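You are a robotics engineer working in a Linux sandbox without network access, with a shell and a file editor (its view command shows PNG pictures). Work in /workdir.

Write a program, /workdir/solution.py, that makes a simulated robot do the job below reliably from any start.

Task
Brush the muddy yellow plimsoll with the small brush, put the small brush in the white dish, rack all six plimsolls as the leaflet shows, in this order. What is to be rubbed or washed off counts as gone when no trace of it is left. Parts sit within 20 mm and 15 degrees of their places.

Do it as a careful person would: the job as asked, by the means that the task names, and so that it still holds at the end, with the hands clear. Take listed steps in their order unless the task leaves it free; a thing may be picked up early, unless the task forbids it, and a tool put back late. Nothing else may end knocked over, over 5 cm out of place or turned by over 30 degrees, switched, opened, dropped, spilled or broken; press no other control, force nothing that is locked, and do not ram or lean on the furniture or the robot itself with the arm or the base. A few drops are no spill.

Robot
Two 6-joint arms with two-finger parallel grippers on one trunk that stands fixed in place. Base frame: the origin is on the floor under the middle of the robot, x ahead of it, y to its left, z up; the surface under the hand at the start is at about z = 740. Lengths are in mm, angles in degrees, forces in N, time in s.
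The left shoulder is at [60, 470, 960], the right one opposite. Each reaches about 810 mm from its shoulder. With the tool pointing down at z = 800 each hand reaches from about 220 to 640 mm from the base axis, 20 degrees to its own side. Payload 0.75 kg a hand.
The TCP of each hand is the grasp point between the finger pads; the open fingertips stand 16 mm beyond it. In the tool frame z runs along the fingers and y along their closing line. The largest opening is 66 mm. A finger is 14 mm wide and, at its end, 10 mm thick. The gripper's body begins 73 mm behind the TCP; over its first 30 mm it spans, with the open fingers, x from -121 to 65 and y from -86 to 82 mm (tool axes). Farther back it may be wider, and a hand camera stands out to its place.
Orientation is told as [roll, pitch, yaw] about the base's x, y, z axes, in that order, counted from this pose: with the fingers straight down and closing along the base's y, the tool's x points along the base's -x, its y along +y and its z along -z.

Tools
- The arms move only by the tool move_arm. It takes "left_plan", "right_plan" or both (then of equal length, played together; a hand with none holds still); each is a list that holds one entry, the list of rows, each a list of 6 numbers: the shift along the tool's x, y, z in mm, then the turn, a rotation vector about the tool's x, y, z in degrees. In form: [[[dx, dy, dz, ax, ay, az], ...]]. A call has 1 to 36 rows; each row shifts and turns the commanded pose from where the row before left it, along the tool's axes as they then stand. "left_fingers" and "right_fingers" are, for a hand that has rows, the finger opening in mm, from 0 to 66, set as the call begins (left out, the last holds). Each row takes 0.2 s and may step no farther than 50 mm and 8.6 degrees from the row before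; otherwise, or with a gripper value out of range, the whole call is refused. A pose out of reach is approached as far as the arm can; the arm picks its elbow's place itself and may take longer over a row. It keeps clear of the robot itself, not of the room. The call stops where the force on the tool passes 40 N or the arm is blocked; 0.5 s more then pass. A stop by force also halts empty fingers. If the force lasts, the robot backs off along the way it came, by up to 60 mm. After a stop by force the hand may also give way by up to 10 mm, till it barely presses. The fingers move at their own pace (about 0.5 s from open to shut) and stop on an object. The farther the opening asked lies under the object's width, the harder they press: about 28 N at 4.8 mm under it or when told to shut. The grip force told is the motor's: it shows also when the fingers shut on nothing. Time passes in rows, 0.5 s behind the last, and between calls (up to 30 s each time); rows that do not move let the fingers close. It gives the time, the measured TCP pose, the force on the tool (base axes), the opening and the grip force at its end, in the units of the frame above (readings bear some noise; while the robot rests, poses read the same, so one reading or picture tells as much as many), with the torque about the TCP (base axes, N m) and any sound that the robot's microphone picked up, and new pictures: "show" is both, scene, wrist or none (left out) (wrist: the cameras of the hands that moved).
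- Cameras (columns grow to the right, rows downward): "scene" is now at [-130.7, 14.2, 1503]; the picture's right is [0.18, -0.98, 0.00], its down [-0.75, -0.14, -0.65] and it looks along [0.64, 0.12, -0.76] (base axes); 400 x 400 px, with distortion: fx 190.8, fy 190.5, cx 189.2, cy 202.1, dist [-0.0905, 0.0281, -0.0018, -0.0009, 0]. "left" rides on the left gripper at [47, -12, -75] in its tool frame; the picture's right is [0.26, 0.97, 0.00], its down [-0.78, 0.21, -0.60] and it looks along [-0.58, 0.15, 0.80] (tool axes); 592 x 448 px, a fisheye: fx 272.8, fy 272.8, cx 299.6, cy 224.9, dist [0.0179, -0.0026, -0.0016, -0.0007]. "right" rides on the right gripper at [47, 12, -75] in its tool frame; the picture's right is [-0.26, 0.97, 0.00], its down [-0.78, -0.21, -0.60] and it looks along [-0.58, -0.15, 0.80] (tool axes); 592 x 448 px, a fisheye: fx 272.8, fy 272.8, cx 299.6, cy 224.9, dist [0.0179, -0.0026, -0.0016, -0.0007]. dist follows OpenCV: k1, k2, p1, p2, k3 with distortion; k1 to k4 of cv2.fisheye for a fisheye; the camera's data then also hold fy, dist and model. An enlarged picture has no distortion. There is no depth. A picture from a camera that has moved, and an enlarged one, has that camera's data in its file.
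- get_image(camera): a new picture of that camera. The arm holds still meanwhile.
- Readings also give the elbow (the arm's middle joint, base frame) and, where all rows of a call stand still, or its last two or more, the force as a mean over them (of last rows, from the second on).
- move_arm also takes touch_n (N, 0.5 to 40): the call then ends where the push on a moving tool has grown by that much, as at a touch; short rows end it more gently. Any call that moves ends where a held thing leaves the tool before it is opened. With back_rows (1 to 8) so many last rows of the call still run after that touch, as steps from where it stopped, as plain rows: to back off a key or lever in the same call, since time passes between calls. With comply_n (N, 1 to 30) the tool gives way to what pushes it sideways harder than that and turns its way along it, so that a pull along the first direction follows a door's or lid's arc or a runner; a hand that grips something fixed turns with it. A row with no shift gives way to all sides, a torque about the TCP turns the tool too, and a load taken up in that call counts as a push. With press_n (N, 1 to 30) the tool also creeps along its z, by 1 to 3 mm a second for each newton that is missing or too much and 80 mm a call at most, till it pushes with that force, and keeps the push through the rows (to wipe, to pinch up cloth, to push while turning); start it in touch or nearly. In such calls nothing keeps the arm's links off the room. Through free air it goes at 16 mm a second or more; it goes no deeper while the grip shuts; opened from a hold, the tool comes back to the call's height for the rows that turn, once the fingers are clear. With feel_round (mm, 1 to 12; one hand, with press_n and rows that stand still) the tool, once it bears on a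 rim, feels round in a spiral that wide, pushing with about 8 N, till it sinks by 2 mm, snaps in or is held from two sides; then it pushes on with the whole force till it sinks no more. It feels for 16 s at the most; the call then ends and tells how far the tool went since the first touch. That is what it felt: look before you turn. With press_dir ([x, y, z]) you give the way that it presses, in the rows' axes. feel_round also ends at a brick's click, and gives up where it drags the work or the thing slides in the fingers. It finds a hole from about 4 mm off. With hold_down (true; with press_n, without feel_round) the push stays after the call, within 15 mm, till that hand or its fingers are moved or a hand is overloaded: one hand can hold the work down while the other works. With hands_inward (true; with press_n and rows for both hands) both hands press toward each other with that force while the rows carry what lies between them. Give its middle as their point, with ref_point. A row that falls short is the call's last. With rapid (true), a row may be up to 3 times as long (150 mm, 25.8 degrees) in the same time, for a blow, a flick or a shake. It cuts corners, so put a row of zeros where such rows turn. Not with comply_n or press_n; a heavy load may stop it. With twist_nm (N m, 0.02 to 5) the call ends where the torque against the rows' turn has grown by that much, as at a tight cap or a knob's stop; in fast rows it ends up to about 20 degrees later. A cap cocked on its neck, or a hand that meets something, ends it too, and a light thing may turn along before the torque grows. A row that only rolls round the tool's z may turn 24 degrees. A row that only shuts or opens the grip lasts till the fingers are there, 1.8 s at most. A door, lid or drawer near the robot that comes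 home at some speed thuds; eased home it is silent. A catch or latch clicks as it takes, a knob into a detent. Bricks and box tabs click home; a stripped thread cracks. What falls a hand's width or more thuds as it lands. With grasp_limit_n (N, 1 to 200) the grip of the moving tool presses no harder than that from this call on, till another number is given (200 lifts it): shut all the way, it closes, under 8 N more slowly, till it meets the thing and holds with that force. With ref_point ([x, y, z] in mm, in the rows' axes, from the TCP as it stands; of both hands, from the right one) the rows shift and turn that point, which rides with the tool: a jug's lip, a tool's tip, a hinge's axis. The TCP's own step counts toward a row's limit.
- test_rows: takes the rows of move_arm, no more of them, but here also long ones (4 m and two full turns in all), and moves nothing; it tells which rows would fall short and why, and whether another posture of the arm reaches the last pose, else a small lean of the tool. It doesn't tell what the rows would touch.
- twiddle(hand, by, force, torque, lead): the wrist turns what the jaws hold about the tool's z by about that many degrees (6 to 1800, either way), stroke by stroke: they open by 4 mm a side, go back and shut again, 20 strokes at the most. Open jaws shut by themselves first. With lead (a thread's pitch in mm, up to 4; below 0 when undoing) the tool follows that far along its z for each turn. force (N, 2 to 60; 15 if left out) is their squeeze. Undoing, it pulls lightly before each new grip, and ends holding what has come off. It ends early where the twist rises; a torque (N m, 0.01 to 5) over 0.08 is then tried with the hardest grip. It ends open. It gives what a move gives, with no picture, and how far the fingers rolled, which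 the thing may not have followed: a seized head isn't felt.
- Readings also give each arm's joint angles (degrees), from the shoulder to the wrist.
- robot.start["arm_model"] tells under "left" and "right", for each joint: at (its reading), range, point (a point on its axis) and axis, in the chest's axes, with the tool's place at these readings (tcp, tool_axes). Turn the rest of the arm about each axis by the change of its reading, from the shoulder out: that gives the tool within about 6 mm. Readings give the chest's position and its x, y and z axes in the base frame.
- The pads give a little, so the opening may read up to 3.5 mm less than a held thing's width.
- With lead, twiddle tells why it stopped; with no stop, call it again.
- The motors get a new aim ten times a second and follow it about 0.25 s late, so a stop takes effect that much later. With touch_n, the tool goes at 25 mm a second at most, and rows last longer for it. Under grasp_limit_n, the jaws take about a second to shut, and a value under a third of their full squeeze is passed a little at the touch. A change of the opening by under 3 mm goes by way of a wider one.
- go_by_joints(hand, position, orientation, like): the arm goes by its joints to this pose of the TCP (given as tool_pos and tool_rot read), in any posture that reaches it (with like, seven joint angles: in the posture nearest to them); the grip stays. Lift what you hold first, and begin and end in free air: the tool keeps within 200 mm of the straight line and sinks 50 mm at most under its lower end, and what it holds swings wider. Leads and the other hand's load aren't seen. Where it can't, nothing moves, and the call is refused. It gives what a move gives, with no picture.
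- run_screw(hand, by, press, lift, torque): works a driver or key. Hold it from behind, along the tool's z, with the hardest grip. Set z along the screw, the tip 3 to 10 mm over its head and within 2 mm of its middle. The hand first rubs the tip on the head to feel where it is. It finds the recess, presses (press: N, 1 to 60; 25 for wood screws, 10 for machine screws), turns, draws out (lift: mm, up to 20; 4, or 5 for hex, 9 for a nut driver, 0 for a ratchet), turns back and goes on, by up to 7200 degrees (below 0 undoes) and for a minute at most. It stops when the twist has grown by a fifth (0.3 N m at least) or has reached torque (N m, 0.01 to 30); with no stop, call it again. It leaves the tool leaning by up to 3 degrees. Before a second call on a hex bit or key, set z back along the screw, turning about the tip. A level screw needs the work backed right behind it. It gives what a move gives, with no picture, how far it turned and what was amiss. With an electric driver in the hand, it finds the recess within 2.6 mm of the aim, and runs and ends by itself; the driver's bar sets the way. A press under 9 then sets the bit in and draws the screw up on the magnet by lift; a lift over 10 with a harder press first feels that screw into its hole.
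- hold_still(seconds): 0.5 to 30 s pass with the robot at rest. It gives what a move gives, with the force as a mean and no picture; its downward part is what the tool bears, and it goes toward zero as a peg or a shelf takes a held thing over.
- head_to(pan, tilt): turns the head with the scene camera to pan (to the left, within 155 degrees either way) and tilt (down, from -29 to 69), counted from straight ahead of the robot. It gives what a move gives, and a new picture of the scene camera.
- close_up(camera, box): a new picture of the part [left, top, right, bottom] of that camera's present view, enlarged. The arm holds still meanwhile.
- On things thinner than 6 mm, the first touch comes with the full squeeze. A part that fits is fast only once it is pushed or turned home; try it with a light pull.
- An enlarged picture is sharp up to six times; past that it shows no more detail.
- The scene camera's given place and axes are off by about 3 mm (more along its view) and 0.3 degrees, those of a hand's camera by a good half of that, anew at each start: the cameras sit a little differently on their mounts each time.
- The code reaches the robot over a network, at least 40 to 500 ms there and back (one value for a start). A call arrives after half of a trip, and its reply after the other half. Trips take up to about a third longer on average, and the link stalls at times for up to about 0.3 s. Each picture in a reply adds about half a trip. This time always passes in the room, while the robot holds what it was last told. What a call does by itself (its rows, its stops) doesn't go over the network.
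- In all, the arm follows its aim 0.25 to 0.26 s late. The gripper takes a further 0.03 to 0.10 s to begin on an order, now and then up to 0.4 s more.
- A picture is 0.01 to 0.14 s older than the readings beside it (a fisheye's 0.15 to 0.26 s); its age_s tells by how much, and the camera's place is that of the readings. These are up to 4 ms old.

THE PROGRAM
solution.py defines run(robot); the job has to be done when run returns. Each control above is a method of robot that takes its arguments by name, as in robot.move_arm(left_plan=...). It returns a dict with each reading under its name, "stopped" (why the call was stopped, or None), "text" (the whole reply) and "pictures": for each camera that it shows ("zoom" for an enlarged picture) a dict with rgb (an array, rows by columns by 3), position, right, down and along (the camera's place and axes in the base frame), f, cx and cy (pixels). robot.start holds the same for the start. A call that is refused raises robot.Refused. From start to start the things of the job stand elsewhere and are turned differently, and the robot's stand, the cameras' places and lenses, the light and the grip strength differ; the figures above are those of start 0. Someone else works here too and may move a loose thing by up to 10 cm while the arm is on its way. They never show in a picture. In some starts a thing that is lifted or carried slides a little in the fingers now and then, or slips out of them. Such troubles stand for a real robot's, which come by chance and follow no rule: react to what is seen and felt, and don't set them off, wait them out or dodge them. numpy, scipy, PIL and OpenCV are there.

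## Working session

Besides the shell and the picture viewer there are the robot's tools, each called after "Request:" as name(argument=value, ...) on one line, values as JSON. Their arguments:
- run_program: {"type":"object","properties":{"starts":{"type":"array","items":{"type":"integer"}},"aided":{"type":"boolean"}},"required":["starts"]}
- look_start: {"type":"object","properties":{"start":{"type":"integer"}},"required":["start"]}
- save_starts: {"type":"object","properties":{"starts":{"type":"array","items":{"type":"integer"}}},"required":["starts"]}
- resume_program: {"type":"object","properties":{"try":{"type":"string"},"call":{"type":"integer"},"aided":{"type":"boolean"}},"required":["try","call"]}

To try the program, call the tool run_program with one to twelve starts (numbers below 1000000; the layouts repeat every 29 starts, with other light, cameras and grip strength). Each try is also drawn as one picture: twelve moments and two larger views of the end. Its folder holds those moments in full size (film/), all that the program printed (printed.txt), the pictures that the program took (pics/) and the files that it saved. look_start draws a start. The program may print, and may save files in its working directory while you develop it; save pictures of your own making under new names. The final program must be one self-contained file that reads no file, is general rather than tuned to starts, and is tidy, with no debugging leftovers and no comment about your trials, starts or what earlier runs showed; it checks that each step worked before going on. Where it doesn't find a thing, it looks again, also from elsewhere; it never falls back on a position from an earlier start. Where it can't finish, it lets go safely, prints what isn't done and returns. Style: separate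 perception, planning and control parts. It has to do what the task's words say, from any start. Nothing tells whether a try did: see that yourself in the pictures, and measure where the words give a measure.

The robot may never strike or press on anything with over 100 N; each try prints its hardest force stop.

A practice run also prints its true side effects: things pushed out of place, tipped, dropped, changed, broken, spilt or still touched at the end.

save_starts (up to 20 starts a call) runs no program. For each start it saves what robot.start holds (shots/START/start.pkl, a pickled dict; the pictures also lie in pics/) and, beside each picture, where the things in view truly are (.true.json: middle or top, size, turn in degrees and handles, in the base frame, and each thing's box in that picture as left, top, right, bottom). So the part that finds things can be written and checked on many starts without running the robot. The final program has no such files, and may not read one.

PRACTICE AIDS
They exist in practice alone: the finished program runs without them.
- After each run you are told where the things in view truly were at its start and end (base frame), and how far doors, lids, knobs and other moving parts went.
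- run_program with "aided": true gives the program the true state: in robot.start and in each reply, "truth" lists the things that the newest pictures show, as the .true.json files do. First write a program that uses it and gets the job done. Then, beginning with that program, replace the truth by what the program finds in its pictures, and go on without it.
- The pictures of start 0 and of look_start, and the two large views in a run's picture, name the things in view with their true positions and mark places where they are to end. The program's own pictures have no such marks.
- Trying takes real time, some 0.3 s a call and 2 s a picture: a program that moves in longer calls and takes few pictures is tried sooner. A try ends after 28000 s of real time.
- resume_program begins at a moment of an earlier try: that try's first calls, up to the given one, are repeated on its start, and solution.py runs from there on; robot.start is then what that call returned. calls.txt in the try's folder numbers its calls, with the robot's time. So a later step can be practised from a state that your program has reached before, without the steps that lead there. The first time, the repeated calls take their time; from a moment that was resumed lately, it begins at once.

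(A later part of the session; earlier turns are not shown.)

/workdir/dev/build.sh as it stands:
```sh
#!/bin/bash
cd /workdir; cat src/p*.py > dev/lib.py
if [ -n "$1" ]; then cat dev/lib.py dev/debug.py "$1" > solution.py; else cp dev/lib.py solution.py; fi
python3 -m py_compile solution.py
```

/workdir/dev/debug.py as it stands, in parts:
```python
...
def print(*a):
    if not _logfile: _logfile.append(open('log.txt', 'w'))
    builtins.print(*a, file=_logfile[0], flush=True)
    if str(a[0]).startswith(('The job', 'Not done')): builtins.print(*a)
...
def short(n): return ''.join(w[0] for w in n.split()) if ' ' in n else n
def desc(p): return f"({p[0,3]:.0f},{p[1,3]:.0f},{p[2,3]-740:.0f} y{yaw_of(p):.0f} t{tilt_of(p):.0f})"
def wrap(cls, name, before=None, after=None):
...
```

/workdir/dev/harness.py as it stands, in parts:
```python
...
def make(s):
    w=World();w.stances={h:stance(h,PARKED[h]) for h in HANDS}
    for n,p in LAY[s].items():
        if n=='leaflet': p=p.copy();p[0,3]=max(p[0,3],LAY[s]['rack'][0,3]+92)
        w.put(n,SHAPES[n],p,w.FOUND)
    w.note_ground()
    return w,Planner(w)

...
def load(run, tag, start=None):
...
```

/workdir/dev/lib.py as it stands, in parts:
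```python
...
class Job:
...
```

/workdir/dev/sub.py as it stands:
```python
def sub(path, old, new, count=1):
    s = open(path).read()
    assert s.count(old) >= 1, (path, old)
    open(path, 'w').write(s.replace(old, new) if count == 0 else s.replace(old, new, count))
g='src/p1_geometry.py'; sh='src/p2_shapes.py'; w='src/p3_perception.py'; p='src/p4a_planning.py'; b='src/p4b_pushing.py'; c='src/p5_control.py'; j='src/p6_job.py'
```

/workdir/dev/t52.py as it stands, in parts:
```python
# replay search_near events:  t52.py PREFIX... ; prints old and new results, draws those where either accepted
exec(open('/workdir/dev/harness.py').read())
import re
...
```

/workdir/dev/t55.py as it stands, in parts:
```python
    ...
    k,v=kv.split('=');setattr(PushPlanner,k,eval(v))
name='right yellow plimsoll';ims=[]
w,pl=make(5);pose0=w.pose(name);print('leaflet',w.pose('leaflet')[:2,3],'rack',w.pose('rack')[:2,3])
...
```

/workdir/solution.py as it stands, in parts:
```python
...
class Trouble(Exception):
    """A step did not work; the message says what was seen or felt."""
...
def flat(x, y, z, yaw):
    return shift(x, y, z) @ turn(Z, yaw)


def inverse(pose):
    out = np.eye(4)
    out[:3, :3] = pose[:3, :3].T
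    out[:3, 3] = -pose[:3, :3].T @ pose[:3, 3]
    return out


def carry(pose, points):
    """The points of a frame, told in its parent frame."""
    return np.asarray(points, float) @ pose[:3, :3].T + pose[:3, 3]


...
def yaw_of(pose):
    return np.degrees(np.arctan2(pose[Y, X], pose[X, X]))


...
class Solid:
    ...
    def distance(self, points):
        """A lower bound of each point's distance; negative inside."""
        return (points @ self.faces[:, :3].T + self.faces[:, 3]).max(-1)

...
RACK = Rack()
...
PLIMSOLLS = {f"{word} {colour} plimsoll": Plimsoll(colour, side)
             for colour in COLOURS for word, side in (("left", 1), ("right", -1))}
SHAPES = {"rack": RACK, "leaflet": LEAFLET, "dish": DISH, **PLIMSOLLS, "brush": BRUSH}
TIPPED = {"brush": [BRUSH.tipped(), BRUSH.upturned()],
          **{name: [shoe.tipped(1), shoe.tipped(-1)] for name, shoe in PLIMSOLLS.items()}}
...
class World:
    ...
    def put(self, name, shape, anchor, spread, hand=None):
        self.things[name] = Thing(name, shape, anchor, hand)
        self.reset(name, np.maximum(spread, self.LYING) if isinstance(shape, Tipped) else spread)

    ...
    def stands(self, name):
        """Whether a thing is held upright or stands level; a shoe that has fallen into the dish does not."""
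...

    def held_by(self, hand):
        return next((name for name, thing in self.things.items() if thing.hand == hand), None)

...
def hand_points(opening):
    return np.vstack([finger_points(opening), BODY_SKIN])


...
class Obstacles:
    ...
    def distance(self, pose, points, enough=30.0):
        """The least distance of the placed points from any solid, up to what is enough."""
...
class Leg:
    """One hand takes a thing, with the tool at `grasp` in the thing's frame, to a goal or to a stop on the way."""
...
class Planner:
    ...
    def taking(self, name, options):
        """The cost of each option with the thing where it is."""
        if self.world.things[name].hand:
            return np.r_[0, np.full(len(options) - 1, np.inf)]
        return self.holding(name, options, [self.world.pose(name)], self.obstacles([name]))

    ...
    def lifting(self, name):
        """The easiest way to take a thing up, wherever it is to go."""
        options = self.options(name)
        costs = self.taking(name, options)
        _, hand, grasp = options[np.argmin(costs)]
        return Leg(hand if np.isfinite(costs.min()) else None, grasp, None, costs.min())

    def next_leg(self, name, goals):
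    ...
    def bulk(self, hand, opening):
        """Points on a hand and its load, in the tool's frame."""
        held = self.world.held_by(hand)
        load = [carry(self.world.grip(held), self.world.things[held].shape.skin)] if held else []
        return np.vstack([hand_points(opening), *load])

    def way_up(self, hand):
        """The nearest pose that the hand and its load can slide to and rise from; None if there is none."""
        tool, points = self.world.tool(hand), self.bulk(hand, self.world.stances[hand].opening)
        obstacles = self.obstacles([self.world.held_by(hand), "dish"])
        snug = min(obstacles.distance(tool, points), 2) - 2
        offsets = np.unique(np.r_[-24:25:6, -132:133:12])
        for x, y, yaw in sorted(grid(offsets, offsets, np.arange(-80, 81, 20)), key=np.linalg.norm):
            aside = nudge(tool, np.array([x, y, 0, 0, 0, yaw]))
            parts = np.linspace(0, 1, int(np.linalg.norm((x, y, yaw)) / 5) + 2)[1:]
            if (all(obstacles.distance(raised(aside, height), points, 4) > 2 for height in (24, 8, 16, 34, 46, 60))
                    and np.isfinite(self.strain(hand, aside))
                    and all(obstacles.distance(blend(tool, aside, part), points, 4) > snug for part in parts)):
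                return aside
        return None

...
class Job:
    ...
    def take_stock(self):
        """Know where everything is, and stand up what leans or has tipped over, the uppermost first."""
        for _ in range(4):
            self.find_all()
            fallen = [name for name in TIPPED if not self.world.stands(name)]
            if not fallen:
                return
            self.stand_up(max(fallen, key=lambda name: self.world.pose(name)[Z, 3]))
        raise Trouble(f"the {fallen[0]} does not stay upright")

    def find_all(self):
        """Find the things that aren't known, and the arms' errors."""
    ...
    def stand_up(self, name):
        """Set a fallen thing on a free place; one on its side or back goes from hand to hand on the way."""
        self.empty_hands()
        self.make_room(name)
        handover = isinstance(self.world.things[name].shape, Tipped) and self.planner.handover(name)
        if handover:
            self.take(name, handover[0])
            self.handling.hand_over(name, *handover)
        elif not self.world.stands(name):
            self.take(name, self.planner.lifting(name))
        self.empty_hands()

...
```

View /workdir/dev/m.png

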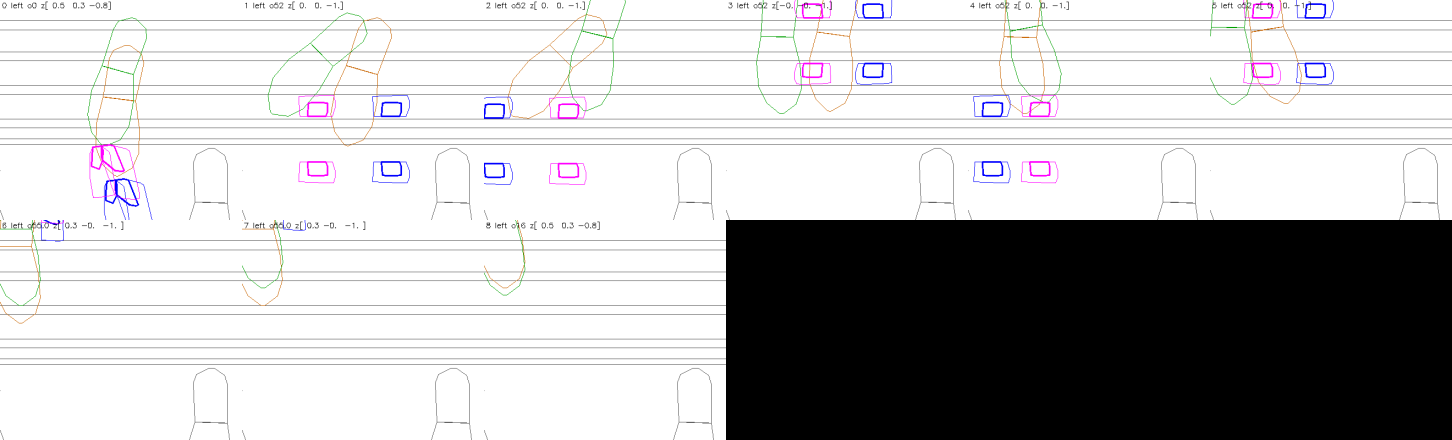

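```bash
cd /workdir && python3 - <<'EOF'
exec(open('dev/sub.py').read())
sub(w, '''    def held_by(self, hand):
''', '''    def caught(self, name):
        """Whether a shoe is under the rack, whose rails are too low for its heel."""
        skin = carry(inverse(self.pose("rack")) @ self.pose(name), self.things[name].shape.skin)
        return name in PLIMSOLLS and not self.things[name].hand and RACK.cage.distance(skin).min() < 0

    def held_by(self, hand):
''')
sub(p, '''        """The easiest way to take a thing up, wherever it is to go."""
        options = self.options(name)
        costs = self.taking(name, options)
        _, hand, grasp = options[np.argmin(costs)]
        return Leg(hand if np.isfinite(costs.min()) else None, grasp, None, costs.min())
''', '''        """The easiest way to take a thing up, wherever it is to go; a caught shoe must also come free by it."""
        options, shape, pose = self.options(name), self.world.things[name].shape, self.world.pose(name)
        costs = self.taking(name, options)
        for k in np.argsort(costs)[:min(np.isfinite(costs).sum(), 10)]:
            _, hand, grasp = options[k]
            points = np.vstack([hand_points(shape.width), carry(inverse(grasp), shape.skin)])
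            if not self.world.caught(name) or self.way_out(hand, pose @ grasp, points, name) is not None:
                return Leg(hand, grasp, None, costs[k])
        return Leg(None, None, None, np.inf)
''')
sub(p, '''        tool, points = self.world.tool(hand), self.bulk(hand, self.world.stances[hand].opening)
        obstacles = self.obstacles([self.world.held_by(hand), "dish"])
        snug =''', '''        points = self.bulk(hand, self.world.stances[hand].opening)
        return self.way_out(hand, self.world.tool(hand), points, self.world.held_by(hand))

    def way_out(self, hand, tool, points, load):
        """The same from any pose of the tool, for these points on the hand and its load."""
        obstacles = self.obstacles([load, "dish"])
        snug =''')
sub(j, '''        """Know where everything is, and stand up what leans or has tipped over, the uppermost first."""
        for _ in range(4):
            self.find_all()
            fallen = [name for name in TIPPED if not self.world.stands(name)]
            if not fallen:
                return
            self.stand_up(max(fallen, key=lambda name: self.world.pose(name)[Z, 3]))
        raise Trouble(f"the {fallen[0]} does not stay upright")
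''', '''        """Know where everything is, and see to what leans, has tipped over or is caught, the uppermost first."""
        for _ in range(4):
            self.find_all()
            amiss = [name for name in TIPPED if not self.stands_free(name)]
            if not amiss:
                return
            self.stand_up(max(amiss, key=lambda name: self.world.pose(name)[Z, 3]))
        raise Trouble(f"the {amiss[0]} does not stay upright and free")

    def stands_free(self, name):
        return self.world.stands(name) and not self.world.caught(name)
''')
sub(j, '''"""Set a fallen thing on a free place;''', '''"""Set a fallen or caught thing on a free place;''')
sub(j, "        elif not self.world.stands(name):\n", "        elif not self.stands_free(name):\n")
EOF
./dev/build.sh; awk 'length>120' solution.py; cat > dev/t56.py <<'EOF'
exec(open('/workdir/dev/harness.py').read())
for s in range(29):
    w,pl=make(s)
    print(s,[n for n in PLIMSOLLS if w.caught(n)],end='; ')
w,pl=make(5);n='right yellow plimsoll';print()
for x,y,yaw in ((44,165,179),(54,165,179),(64,165,179),(84,165,179),(64,100,179),(84,100,179),(64,60,-170),(84,60,180),(104,60,180)):
    w.put(n,SHAPES[n],w.pose('rack')@flat(x,y,0,yaw),w.FOUND);t0=time.time();l=pl.lifting(n)
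    out=None
    if l.hand:
        tool=w.pose(n)@l.grasp;out=pl.way_out(l.hand,tool,np.vstack([hand_points(39),carry(inverse(l.grasp),SHAPES[n].skin)]),n);out=((out-tool)[:2,3],round(yaw_of(out@inverse(tool))))
    print(x,y,yaw,pl.taking(n,pl.options(n)).min().round(1),l.hand,round(l.cost,1),l.hand and (l.grasp[0,3],l.grasp[:3,2]),out,round(time.time()-t0,1))
EOF
OMP_NUM_THREADS=1 python3 dev/t56.py
```

```text
0 []; 1 []; 2 []; 3 []; 4 []; 5 ['right yellow plimsoll']; 6 []; 7 []; 8 []; 9 []; 10 []; 11 []; 12 []; 13 []; 14 []; 15 []; 16 []; 17 []; 18 []; 19 []; 20 []; 21 []; 22 []; 23 []; 24 []; 25 []; 26 []; 27 []; 28 []; 
44 165 179 3.8 None inf None None 6.1
54 165 179 0.8 None inf None None 20.8
64 165 179 0.4 left 4.5 (np.float64(-50.0), array([-0.3,  0. , -0.9])) (array([24., 48.]), 60) 22.6
84 165 179 0.2 left 0.2 (np.float64(-25.0), array([-0.2,  0. , -1. ])) (array([12.,  0.]), 60) 1.6
64 100 179 1.2 left 4.5 (np.float64(-50.0), array([-0.3,  0. , -0.9])) (array([ 24., 108.]), 60) 18.0
84 100 179 0.2 left 0.2 (np.float64(-25.0), array([-0.2,  0. , -1. ])) (array([12., 72.]), 60) 2.8
64 60 -170 2.4 left 4.6 (np.float64(-50.0), array([-0.2,  0. , -1. ])) (array([  6., 120.]), 60) 9.6
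84 60 180 0.6 left 0.6 (np.float64(-25.0), array([-0.2,  0. , -1. ])) (array([ 12., 108.]), 60) 4.8
104 60 180 2.3 left 2.3 (np.float64(-25.0), array([-0.3,  0. , -0.9])) (array([0., 0.]), -60) 0.8
```

```bash
cd /workdir && cat > dev/e23.py <<'EOF'
_steps = Job.steps
Job.steps = lambda self: _steps(self)[:1]
_persist = Job.persist
Job.persist = lambda self, step, tries=4: _persist(self, step, tries)
wrap(Planner, 'lifting', after=lambda s, l, t, n: print(f"LIFT {short(n)} {desc(s.world.pose(n))} {l.hand} cost {l.cost:.1f}", l.hand and (l.grasp[0,3], l.grasp[:3,2]), f"[{t:.0f}s]"))
EOF
./dev/build.sh dev/e23.py
```

```text
(no output)
```

Request:
run_program(starts=[92,2905], aided=true)

```text
start 92: the program ran to its end; ended at 901 s after 256 calls; force stops 0; side effects: none; picture: runs/045_start92/film.png
truly, at the start (base frame, mm): small brush middle [487.0, -112.0, 756.0], turned -8.0 degrees; muddy yellow plimsoll middle [376.0, 149.0, 763.0], turned 178.0 degrees; dish top [574.0, -268.0, 744.0], turned -69.0 degrees; left red plimsoll middle [336.0, -80.0, 763.0], turned 13.0 degrees; right red plimsoll middle [367.0, 401.0, 763.0], turned -176.0 degrees; right yellow plimsoll middle [493.0, 248.0, 763.0], turned 173.0 degrees; left blue plimsoll middle [368.0, 40.0, 763.0], turned 167.0 degrees; right blue plimsoll middle [401.0, 539.0, 763.0], turned 22.0 degrees
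truly, at the end (base frame, mm): small brush middle [487.0, -112.0, 756.0], turned -8.0 degrees; muddy yellow plimsoll middle [376.0, 149.0, 763.0], turned 178.0 degrees; dish top [574.0, -268.0, 744.0], turned -69.0 degrees; left red plimsoll middle [336.0, -80.0, 763.0], turned 13.0 degrees; right red plimsoll middle [308.0, 401.0, 763.0], turned 89.0 degrees; right yellow plimsoll middle [573.0, 335.0, 763.0], turned -178.0 degrees; left blue plimsoll middle [368.0, 40.0, 763.0], turned 167.0 degrees; right blue plimsoll middle [401.0, 539.0, 763.0], turned 22.0 degrees
Not done: find everything

start 2905: the program ran to its end; ended at 709 s after 187 calls; force stops 0; side effects: none; picture: runs/045_start2905/film.png
truly, at the start (base frame, mm): small brush middle [487.0, -112.0, 756.0], turned -8.0 degrees; muddy yellow plimsoll middle [376.0, 149.0, 763.0], turned 178.0 degrees; dish top [574.0, -268.0, 744.0], turned -69.0 degrees; left red plimsoll middle [336.0, -80.0, 763.0], turned 13.0 degrees; right red plimsoll middle [367.0, 401.0, 763.0], turned -176.0 degrees; right yellow plimsoll middle [493.0, 248.0, 763.0], turned 173.0 degrees; left blue plimsoll middle [368.0, 40.0, 763.0], turned 167.0 degrees; right blue plimsoll middle [401.0, 539.0, 763.0], turned 22.0 degrees; white dish middle [574.0, -268.0, 748.0], turned -69.0 degrees
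truly, at the end (base frame, mm): small brush middle [487.0, -112.0, 756.0], turned -8.0 degrees; muddy yellow plimsoll middle [376.0, 149.0, 763.0], turned 178.0 degrees; dish top [574.0, -268.0, 744.0], turned -69.0 degrees; left red plimsoll middle [336.0, -80.0, 763.0], turned 13.0 degrees; right red plimsoll middle [300.0, 404.0, 763.0], turned 90.0 degrees; right yellow plimsoll middle [376.0, 266.0, 763.0], turned -90.0 degrees; left blue plimsoll middle [368.0, 40.0, 763.0], turned 167.0 degrees; right blue plimsoll middle [401.0, 539.0, 763.0], turned 22.0 degrees
The job is done.
```

```bash
cd /workdir; for d in runs/045*; do echo == $d; grep -E "^(PUSH|LIFT|trouble|PLACED|STOCK|CPU)" $d/log.txt | cut -c1-230 | sed 's/^PUSH /P /'; done
```

```text
== runs/045_start2905
LIFT ryp (493,244,-0 y173 t0) None cost inf None [0s]
P left open 0 [401.7 250.2 775.3] -> [440.7 250.3 775.4] axis [ 0.5  0.3 -0.8] from (493,244,-0 y173 t0) expect (527,244,-0 y171 t0) prospect 149 [2s]
PUSHED to (516,244,0 y172 t0)
LIFT ryp (516,244,0 y172 t0) None cost inf None [0s]
P left open 0 [428.2 230.4 775.2] -> [440.8 260.9 775.3] axis [ 0.5  0.3 -0.8] from (516,244,0 y172 t0) expect (527,247,-0 y166 t0) prospect 147 [2s]
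PUSHED to (518,245,0 y166 t0)
LIFT ryp (518,245,0 y166 t0) None cost inf None [0s]
P left open 52 [460.4 210.5 770.6] -> [460.1 294.5 770.7] axis [ 0.  0. -1.] from (518,245,0 y166 t0) expect (536,308,-0 y142 t0) prospect 135 [2s]
PUSHED to (533,284,0 y119 t0)
LIFT ryp (533,284,0 y119 t0) None cost inf None [0s]
P left open 16 [516.4 218.6 772.8] -> [516.3 302.6 772.9] axis [ 0.   0.3 -1. ] from (533,284,0 y119 t0) expect (563,318,0 y128 t0) prospect 100 [0s]
PUSHED to (542,326,-0 y121 t0)
LIFT ryp (542,326,-0 y121 t0) None cost inf None [0s]
P left open 16 [516.1 408.6 771. ] -> [516.3 324.6 770.9] axis [ 0.  0. -1.] from (542,326,-0 y121 t0) expect (561,268,-0 y150 t0) prospect 85 [0s]
PLACED rrp [ 2.6  1.   0.1  0.1 -0.2  0.4]
LIFT ryp (542,326,-0 y121 t0) None cost inf None [0s]
P left open 52 [466.2 404.3 771.3] -> [466.4 320.3 771.2] axis [ 0.2  0.3 -0.9] from (542,326,-0 y121 t0) expect (565,271,-0 y147 t0) prospect 81 [0s]
PUSHED to (563,320,0 y152 t0)
LIFT ryp (563,320,0 y152 t0) None cost inf None [0s]
P left open 52 [466.3 370.3 771.2] -> [466.4 292.3 771.2] axis [ 0.2 -0.3 -0.9] from (563,320,0 y152 t0) expect (582,295,-0 y175 t0) prospect 35 [2s]
PUSHED to (564,319,0 y152 t0)
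LIFT ryp (564,319,0 y152 t0) None cost inf None [0s]
P left open 52 [466.2 372.3 771.4] -> [466.3 294.3 771.3] axis [ 0.2 -0.3 -0.9] from (564,319,0 y152 t0) expect (582,296,0 y173 t0) prospect 35 [2s]
PUSHED to (563,320,0 y152 t0)
LIFT ryp (563,320,0 y152 t0) None cost inf None [0s]
P left open 52 [468.2 374.2 769.5] -> [468.3 302.2 769.4] axis [ 0.3  0.  -1. ] from (563,320,0 y152 t0) expect (583,293,0 y176 t0) prospect 35 [2s]
PUSHED to (573,320,0 y171 t0)
LIFT ryp (573,320,0 y171 t0) None cost inf None [0s]
P left open 16 [624.4 266.5 774.5] -> [633.5 288.7 774.5] axis [ 0.  -0.3 -1. ] from (573,320,0 y171 t0) expect (573,330,-0 y180 t0) prospect 27 [2s]
PUSHED to (577,324,-0 y179 t0)
LIFT ryp (577,324,-0 y179 t0) None cost inf None [12s]
P left PINCH 55.0 [634.5 324.1 765.9] -> [654.5 323.8 765.8] axis [ 0.3 -0.  -1. ] from (577,324,-0 y179 t0) expect (596,324,-0 y179 t0) prospect 18 [2s]
PUSHED to (595,325,0 y180 t0)
LIFT ryp (595,325,0 y180 t0) left cost 4.0 (np.float64(-50.0), array([-0.2,  0. , -1. ])) [11s]
LIFT ryp (595,325,0 y180 t0) left cost 4.0 (np.float64(-50.0), array([-0.2,  0. , -1. ])) [10s]
PLACED ryp [-0.6  0.9  2.1 -0.1  0.1  0.7]
STOCK rack(533,196,-0 y0 t0) leaflet(719,102,1 y2 t1) dish(575,-271,-0 y-159 t1) lrp(337,-84,0 y13 t0) rrp(299,400,-0 y91 t0) lyp(376,146,0 y178 t0) lbp(368,37,-0 y167 t0) rbp(401,535,-0 y22 t0) brush(487,-115,-0 y-8 t0) ryp(375,2
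CPU 321.852860876
== runs/045_start92
LIFT ryp (489,249,-0 y173 t0) None cost inf None [0s]
P left open 16 [396.4 236.7 773.6] -> [440.7 255.3 773.7] axis [ 0.5  0.  -0.9] from (489,249,-0 y173 t0) expect (525,251,0 y164 t0) prospect 135 [4s]
PUSHED to (510,240,0 y157 t0)
LIFT ryp (510,240,0 y157 t0) None cost inf None [0s]
P left open 52 [456.9 199.2 770.7] -> [456.5 283.2 770.7] axis [ 0. -0. -1.] from (510,240,0 y157 t0) expect (533,300,-0 y139 t0) prospect 124 [2s]
PUSHED to (521,282,-0 y119 t0)
LIFT ryp (521,282,-0 y119 t0) None cost inf None [0s]
P left open 16 [513.1 207.5 772.8] -> [512.7 291.5 772.7] axis [ 0.   0.3 -1. ] from (521,282,-0 y119 t0) expect (549,321,-0 y136 t0) prospect 101 [0s]
PUSHED to (534,317,0 y146 t0)
LIFT ryp (534,317,0 y146 t0) None cost inf None [0s]
P left open 16 [512.8 267.5 772.7] -> [512.5 339.5 772.7] axis [ 0.  -0.3 -1. ] from (534,317,0 y146 t0) expect (555,369,-0 y147 t0) prospect 80 [0s]
PLACED rrp [-0.7 -3.4 -0.   0.1 -0.2 -0.7]
LIFT ryp (534,317,0 y146 t0) None cost inf None [0s]
P left open 16 [512.9 267.3 772.6] -> [512.6 333.3 772.6] axis [ 0.  -0.3 -1. ] from (534,317,0 y146 t0) expect (553,365,-0 y148 t0) prospect 61 [0s]
PUSHED to (540,350,0 y139 t0)
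LIFT ryp (540,350,0 y139 t0) None cost inf None [0s]
P left open 52 [456.6 413.1 769.9] -> [456.8 329.1 770. ] axis [ 0. -0. -1.] from (540,350,0 y139 t0) expect (559,300,-0 y173 t0) prospect 60 [0s]
PUSHED to (567,335,0 y-178 t0)
LIFT ryp (567,335,0 y-178 t0) None cost inf None [4s]
P left open 52 [456.9 303.1 770.1] -> [456.8 333.1 770. ] axis [ 0. -0. -1.] from (567,335,0 y-178 t0) expect (574,339,-0 y178 t0) prospect 21 [2s]
PUSHED to (566,336,-0 y-178 t0)
LIFT ryp (566,336,-0 y-178 t0) None cost inf None [5s]
P left open 52 [457.  299.1 770.1] -> [456.8 338.1 770. ] axis [ 0. -0. -1.] from (566,336,-0 y-178 t0) expect (573,340,-0 y178 t0) prospect 21 [2s]
PUSHED to (568,335,0 y180 t0)
LIFT ryp (568,335,0 y180 t0) None cost inf None [4s]
P left open 52 [457.  301.1 770. ] -> [456.8 340.1 770. ] axis [ 0. -0. -1.] from (568,335,0 y180 t0) expect (574,338,-0 y177 t0) prospect 21 [2s]
PUSHED to (568,335,0 y180 t0)
LIFT ryp (568,335,0 y180 t0) None cost inf None [4s]
LIFT ryp (568,335,0 y180 t0) None cost inf None [4s]
trouble: no way was found to move the right yellow plimsoll
LIFT ryp (568,335,0 y179 t0) None cost inf None [5s]
P left open 52 [456.8 357.1 769.8] -> [456.9 330.1 769.8] axis [ 0. -0. -1.] from (568,335,0 y179 t0) expect (573,333,-1 y-178 t0) prospect 22 [2s]
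PUSHED to (568,335,0 y180 t0)
LIFT ryp (568,335,0 y180 t0) None cost inf None [4s]
P left open 52 [457.  299.2 769.8] -> [456.9 329.2 769.8] axis [ 0. -0. -1.] from (568,335,0 y180 t0) expect (574,338,-1 y177 t0) prospect 22 [2s]
PUSHED to (568,335,0 y-180 t0)
LIFT ryp (568,335,0 y-180 t0) None cost inf None [4s]
P left open 52 [456.8 353.2 769.7] -> [457.  326.2 769.8] axis [ 0. -0. -1.] from (568,335,0 y-180 t0) expect (574,332,-1 y-176 t0) prospect 22 [2s]
PUSHED to (568,335,0 y180 t0)
LIFT ryp (568,335,0 y180 t0) None cost inf None [4s]
LIFT ryp (568,335,0 y180 t0) None cost inf None [4s]
trouble: no way was found to move the right yellow plimsoll
LIFT ryp (568,334,0 y180 t0) None cost inf None [4s]
P left open 52 [456.8 359.2 769.7] -> [456.9 335.2 769.7] axis [ 0. -0. -1.] from (568,334,0 y180 t0) expect (573,332,-1 y-177 t0) prospect 21 [2s]
PUSHED to (568,335,-0 y180 t0)
LIFT ryp (568,335,-0 y180 t0) None cost inf None [4s]
P left open 52 [456.8 357.2 769.6] -> [457.  327.2 769.7] axis [ 0. -0. -1.] from (568,335,-0 y180 t0) expect (573,332,-1 y-176 t0) prospect 22 [2s]
PUSHED to (568,334,0 y-180 t0)
LIFT ryp (568,334,0 y-180 t0) None cost inf None [4s]
P left open 52 [456.8 359.2 769.6] -> [457.  332.2 769.6] axis [ 0. -0. -1.] from (568,334,0 y-180 t0) expect (573,332,-1 y-176 t0) prospect 22 [2s]
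PUSHED to (568,335,-0 y180 t0)
LIFT ryp (568,335,-0 y180 t0) None cost inf None [4s]
LIFT ryp (568,335,-0 y180 t0) None cost inf None [4s]
trouble: no way was found to move the right yellow plimsoll
LIFT ryp (568,335,-0 y180 t0) None cost inf None [4s]
P left open 0 [625.1 294.  773.6] -> [629.7 305.1 773.6] axis [ 0.  -0.5 -0.9] from (568,335,-0 y180 t0) expect (568,338,-1 y-177 t0) prospect 29 [2s]
PUSHED to (569,335,0 y180 t0)
LIFT ryp (569,335,0 y180 t0) None cost inf None [4s]
P left open 0 [623.2 295.9 772.7] -> [627.7 307.  772.8] axis [ 0.  -0.3 -1. ] from (569,335,0 y180 t0) expect (568,339,-1 y-178 t0) prospect 28 [2s]
PUSHED to (568,335,-0 y180 t0)
LIFT ryp (568,335,-0 y180 t0) None cost inf None [4s]
P left open 52 [625.  335.9 770.7] -> [629.5 347.  770.7] axis [ 0. -0. -1.] from (568,335,-0 y180 t0) expect (568,338,-1 y-177 t0) prospect 29 [2s]
PUSHED to (569,336,0 y-178 t0)
LIFT ryp (569,336,0 y-178 t0) None cost inf None [6s]
LIFT ryp (569,336,0 y-178 t0) None cost inf None [5s]
trouble: no way was found to move the right yellow plimsoll
CPU 563.976675809
```

```bash
cd /workdir && ls && ls src bak dev | head -150 && wc src/*
```

```text
__pycache__
bak
dev
pics
runs
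shots
solution.py
src
start0
bak:
p4b_legs.py
solution_042.py
src_ctx10
src_ctx12
src_ctx13
src_ctx2
src_ctx3
src_ctx4
src_ctx5
src_ctx6
src_ctx7
src_ctx8

dev:
armfit.py
ba.pkl
ba.py
ba_run.py
base.py
both.sh
build.sh
colours.pkl
debug.py
e0.py
e1.py
e2.py
e20.py
e21.py
e22.py
e23.py
e3.py
e4.py
e5.py
e6.py
e7.py
harness.py
kin.py
lags.pkl
lay.py
layouts.pkl
lib.py
log.sh
m.png
m2.png
m3.png
m8.png
mask_left.npy
mask_right.npy
mn.png
mn2.png
sheet.py
slab.py
slips.py
sub.py
t1.py
t10.py
t11.py
t12.py
t13.py
t14.py
t15.py
t16.py
t17.py
t18.py
t19.py
t2.py
t20.py
t21.py
t22.py
t23.py
t24.py
t25.py
t26.py
t27.py
t28.py
t29.py
t3.py
t30.py
t31.py
t32.py
t33.py
t34.py
t35.py
t36.py
t37.py
t38.py
t39.py
t4.py
t40.py
t41.py
t42.py
t43.py
t44.py
t45.py
t46.py
t47.py
t48.py
t49.py
t5.py
t50.py
t51.py
t52.py
t53.py
t54.py
t55.py
t56.py
t6.py
t7.py
t8.py
t9.py
toe_ref.png
toes.py
toes2.py
tr.sh
util.py

src:
p1_geometry.py
p2_shapes.py
p3_perception.py
p4a_planning.py
p4b_pushing.py
p5_control.py
p6_job.py
   224   1064   8003 src/p1_geometry.py
   294   2168  16571 src/p2_shapes.py
   583   3617  31225 src/p3_perception.py
   496   3354  26955 src/p4a_planning.py
   351   2591  21918 src/p4b_pushing.py
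   464   2321  23278 src/p5_control.py
   219    907   9727 src/p6_job.py
  2631  16022 137677 total
```

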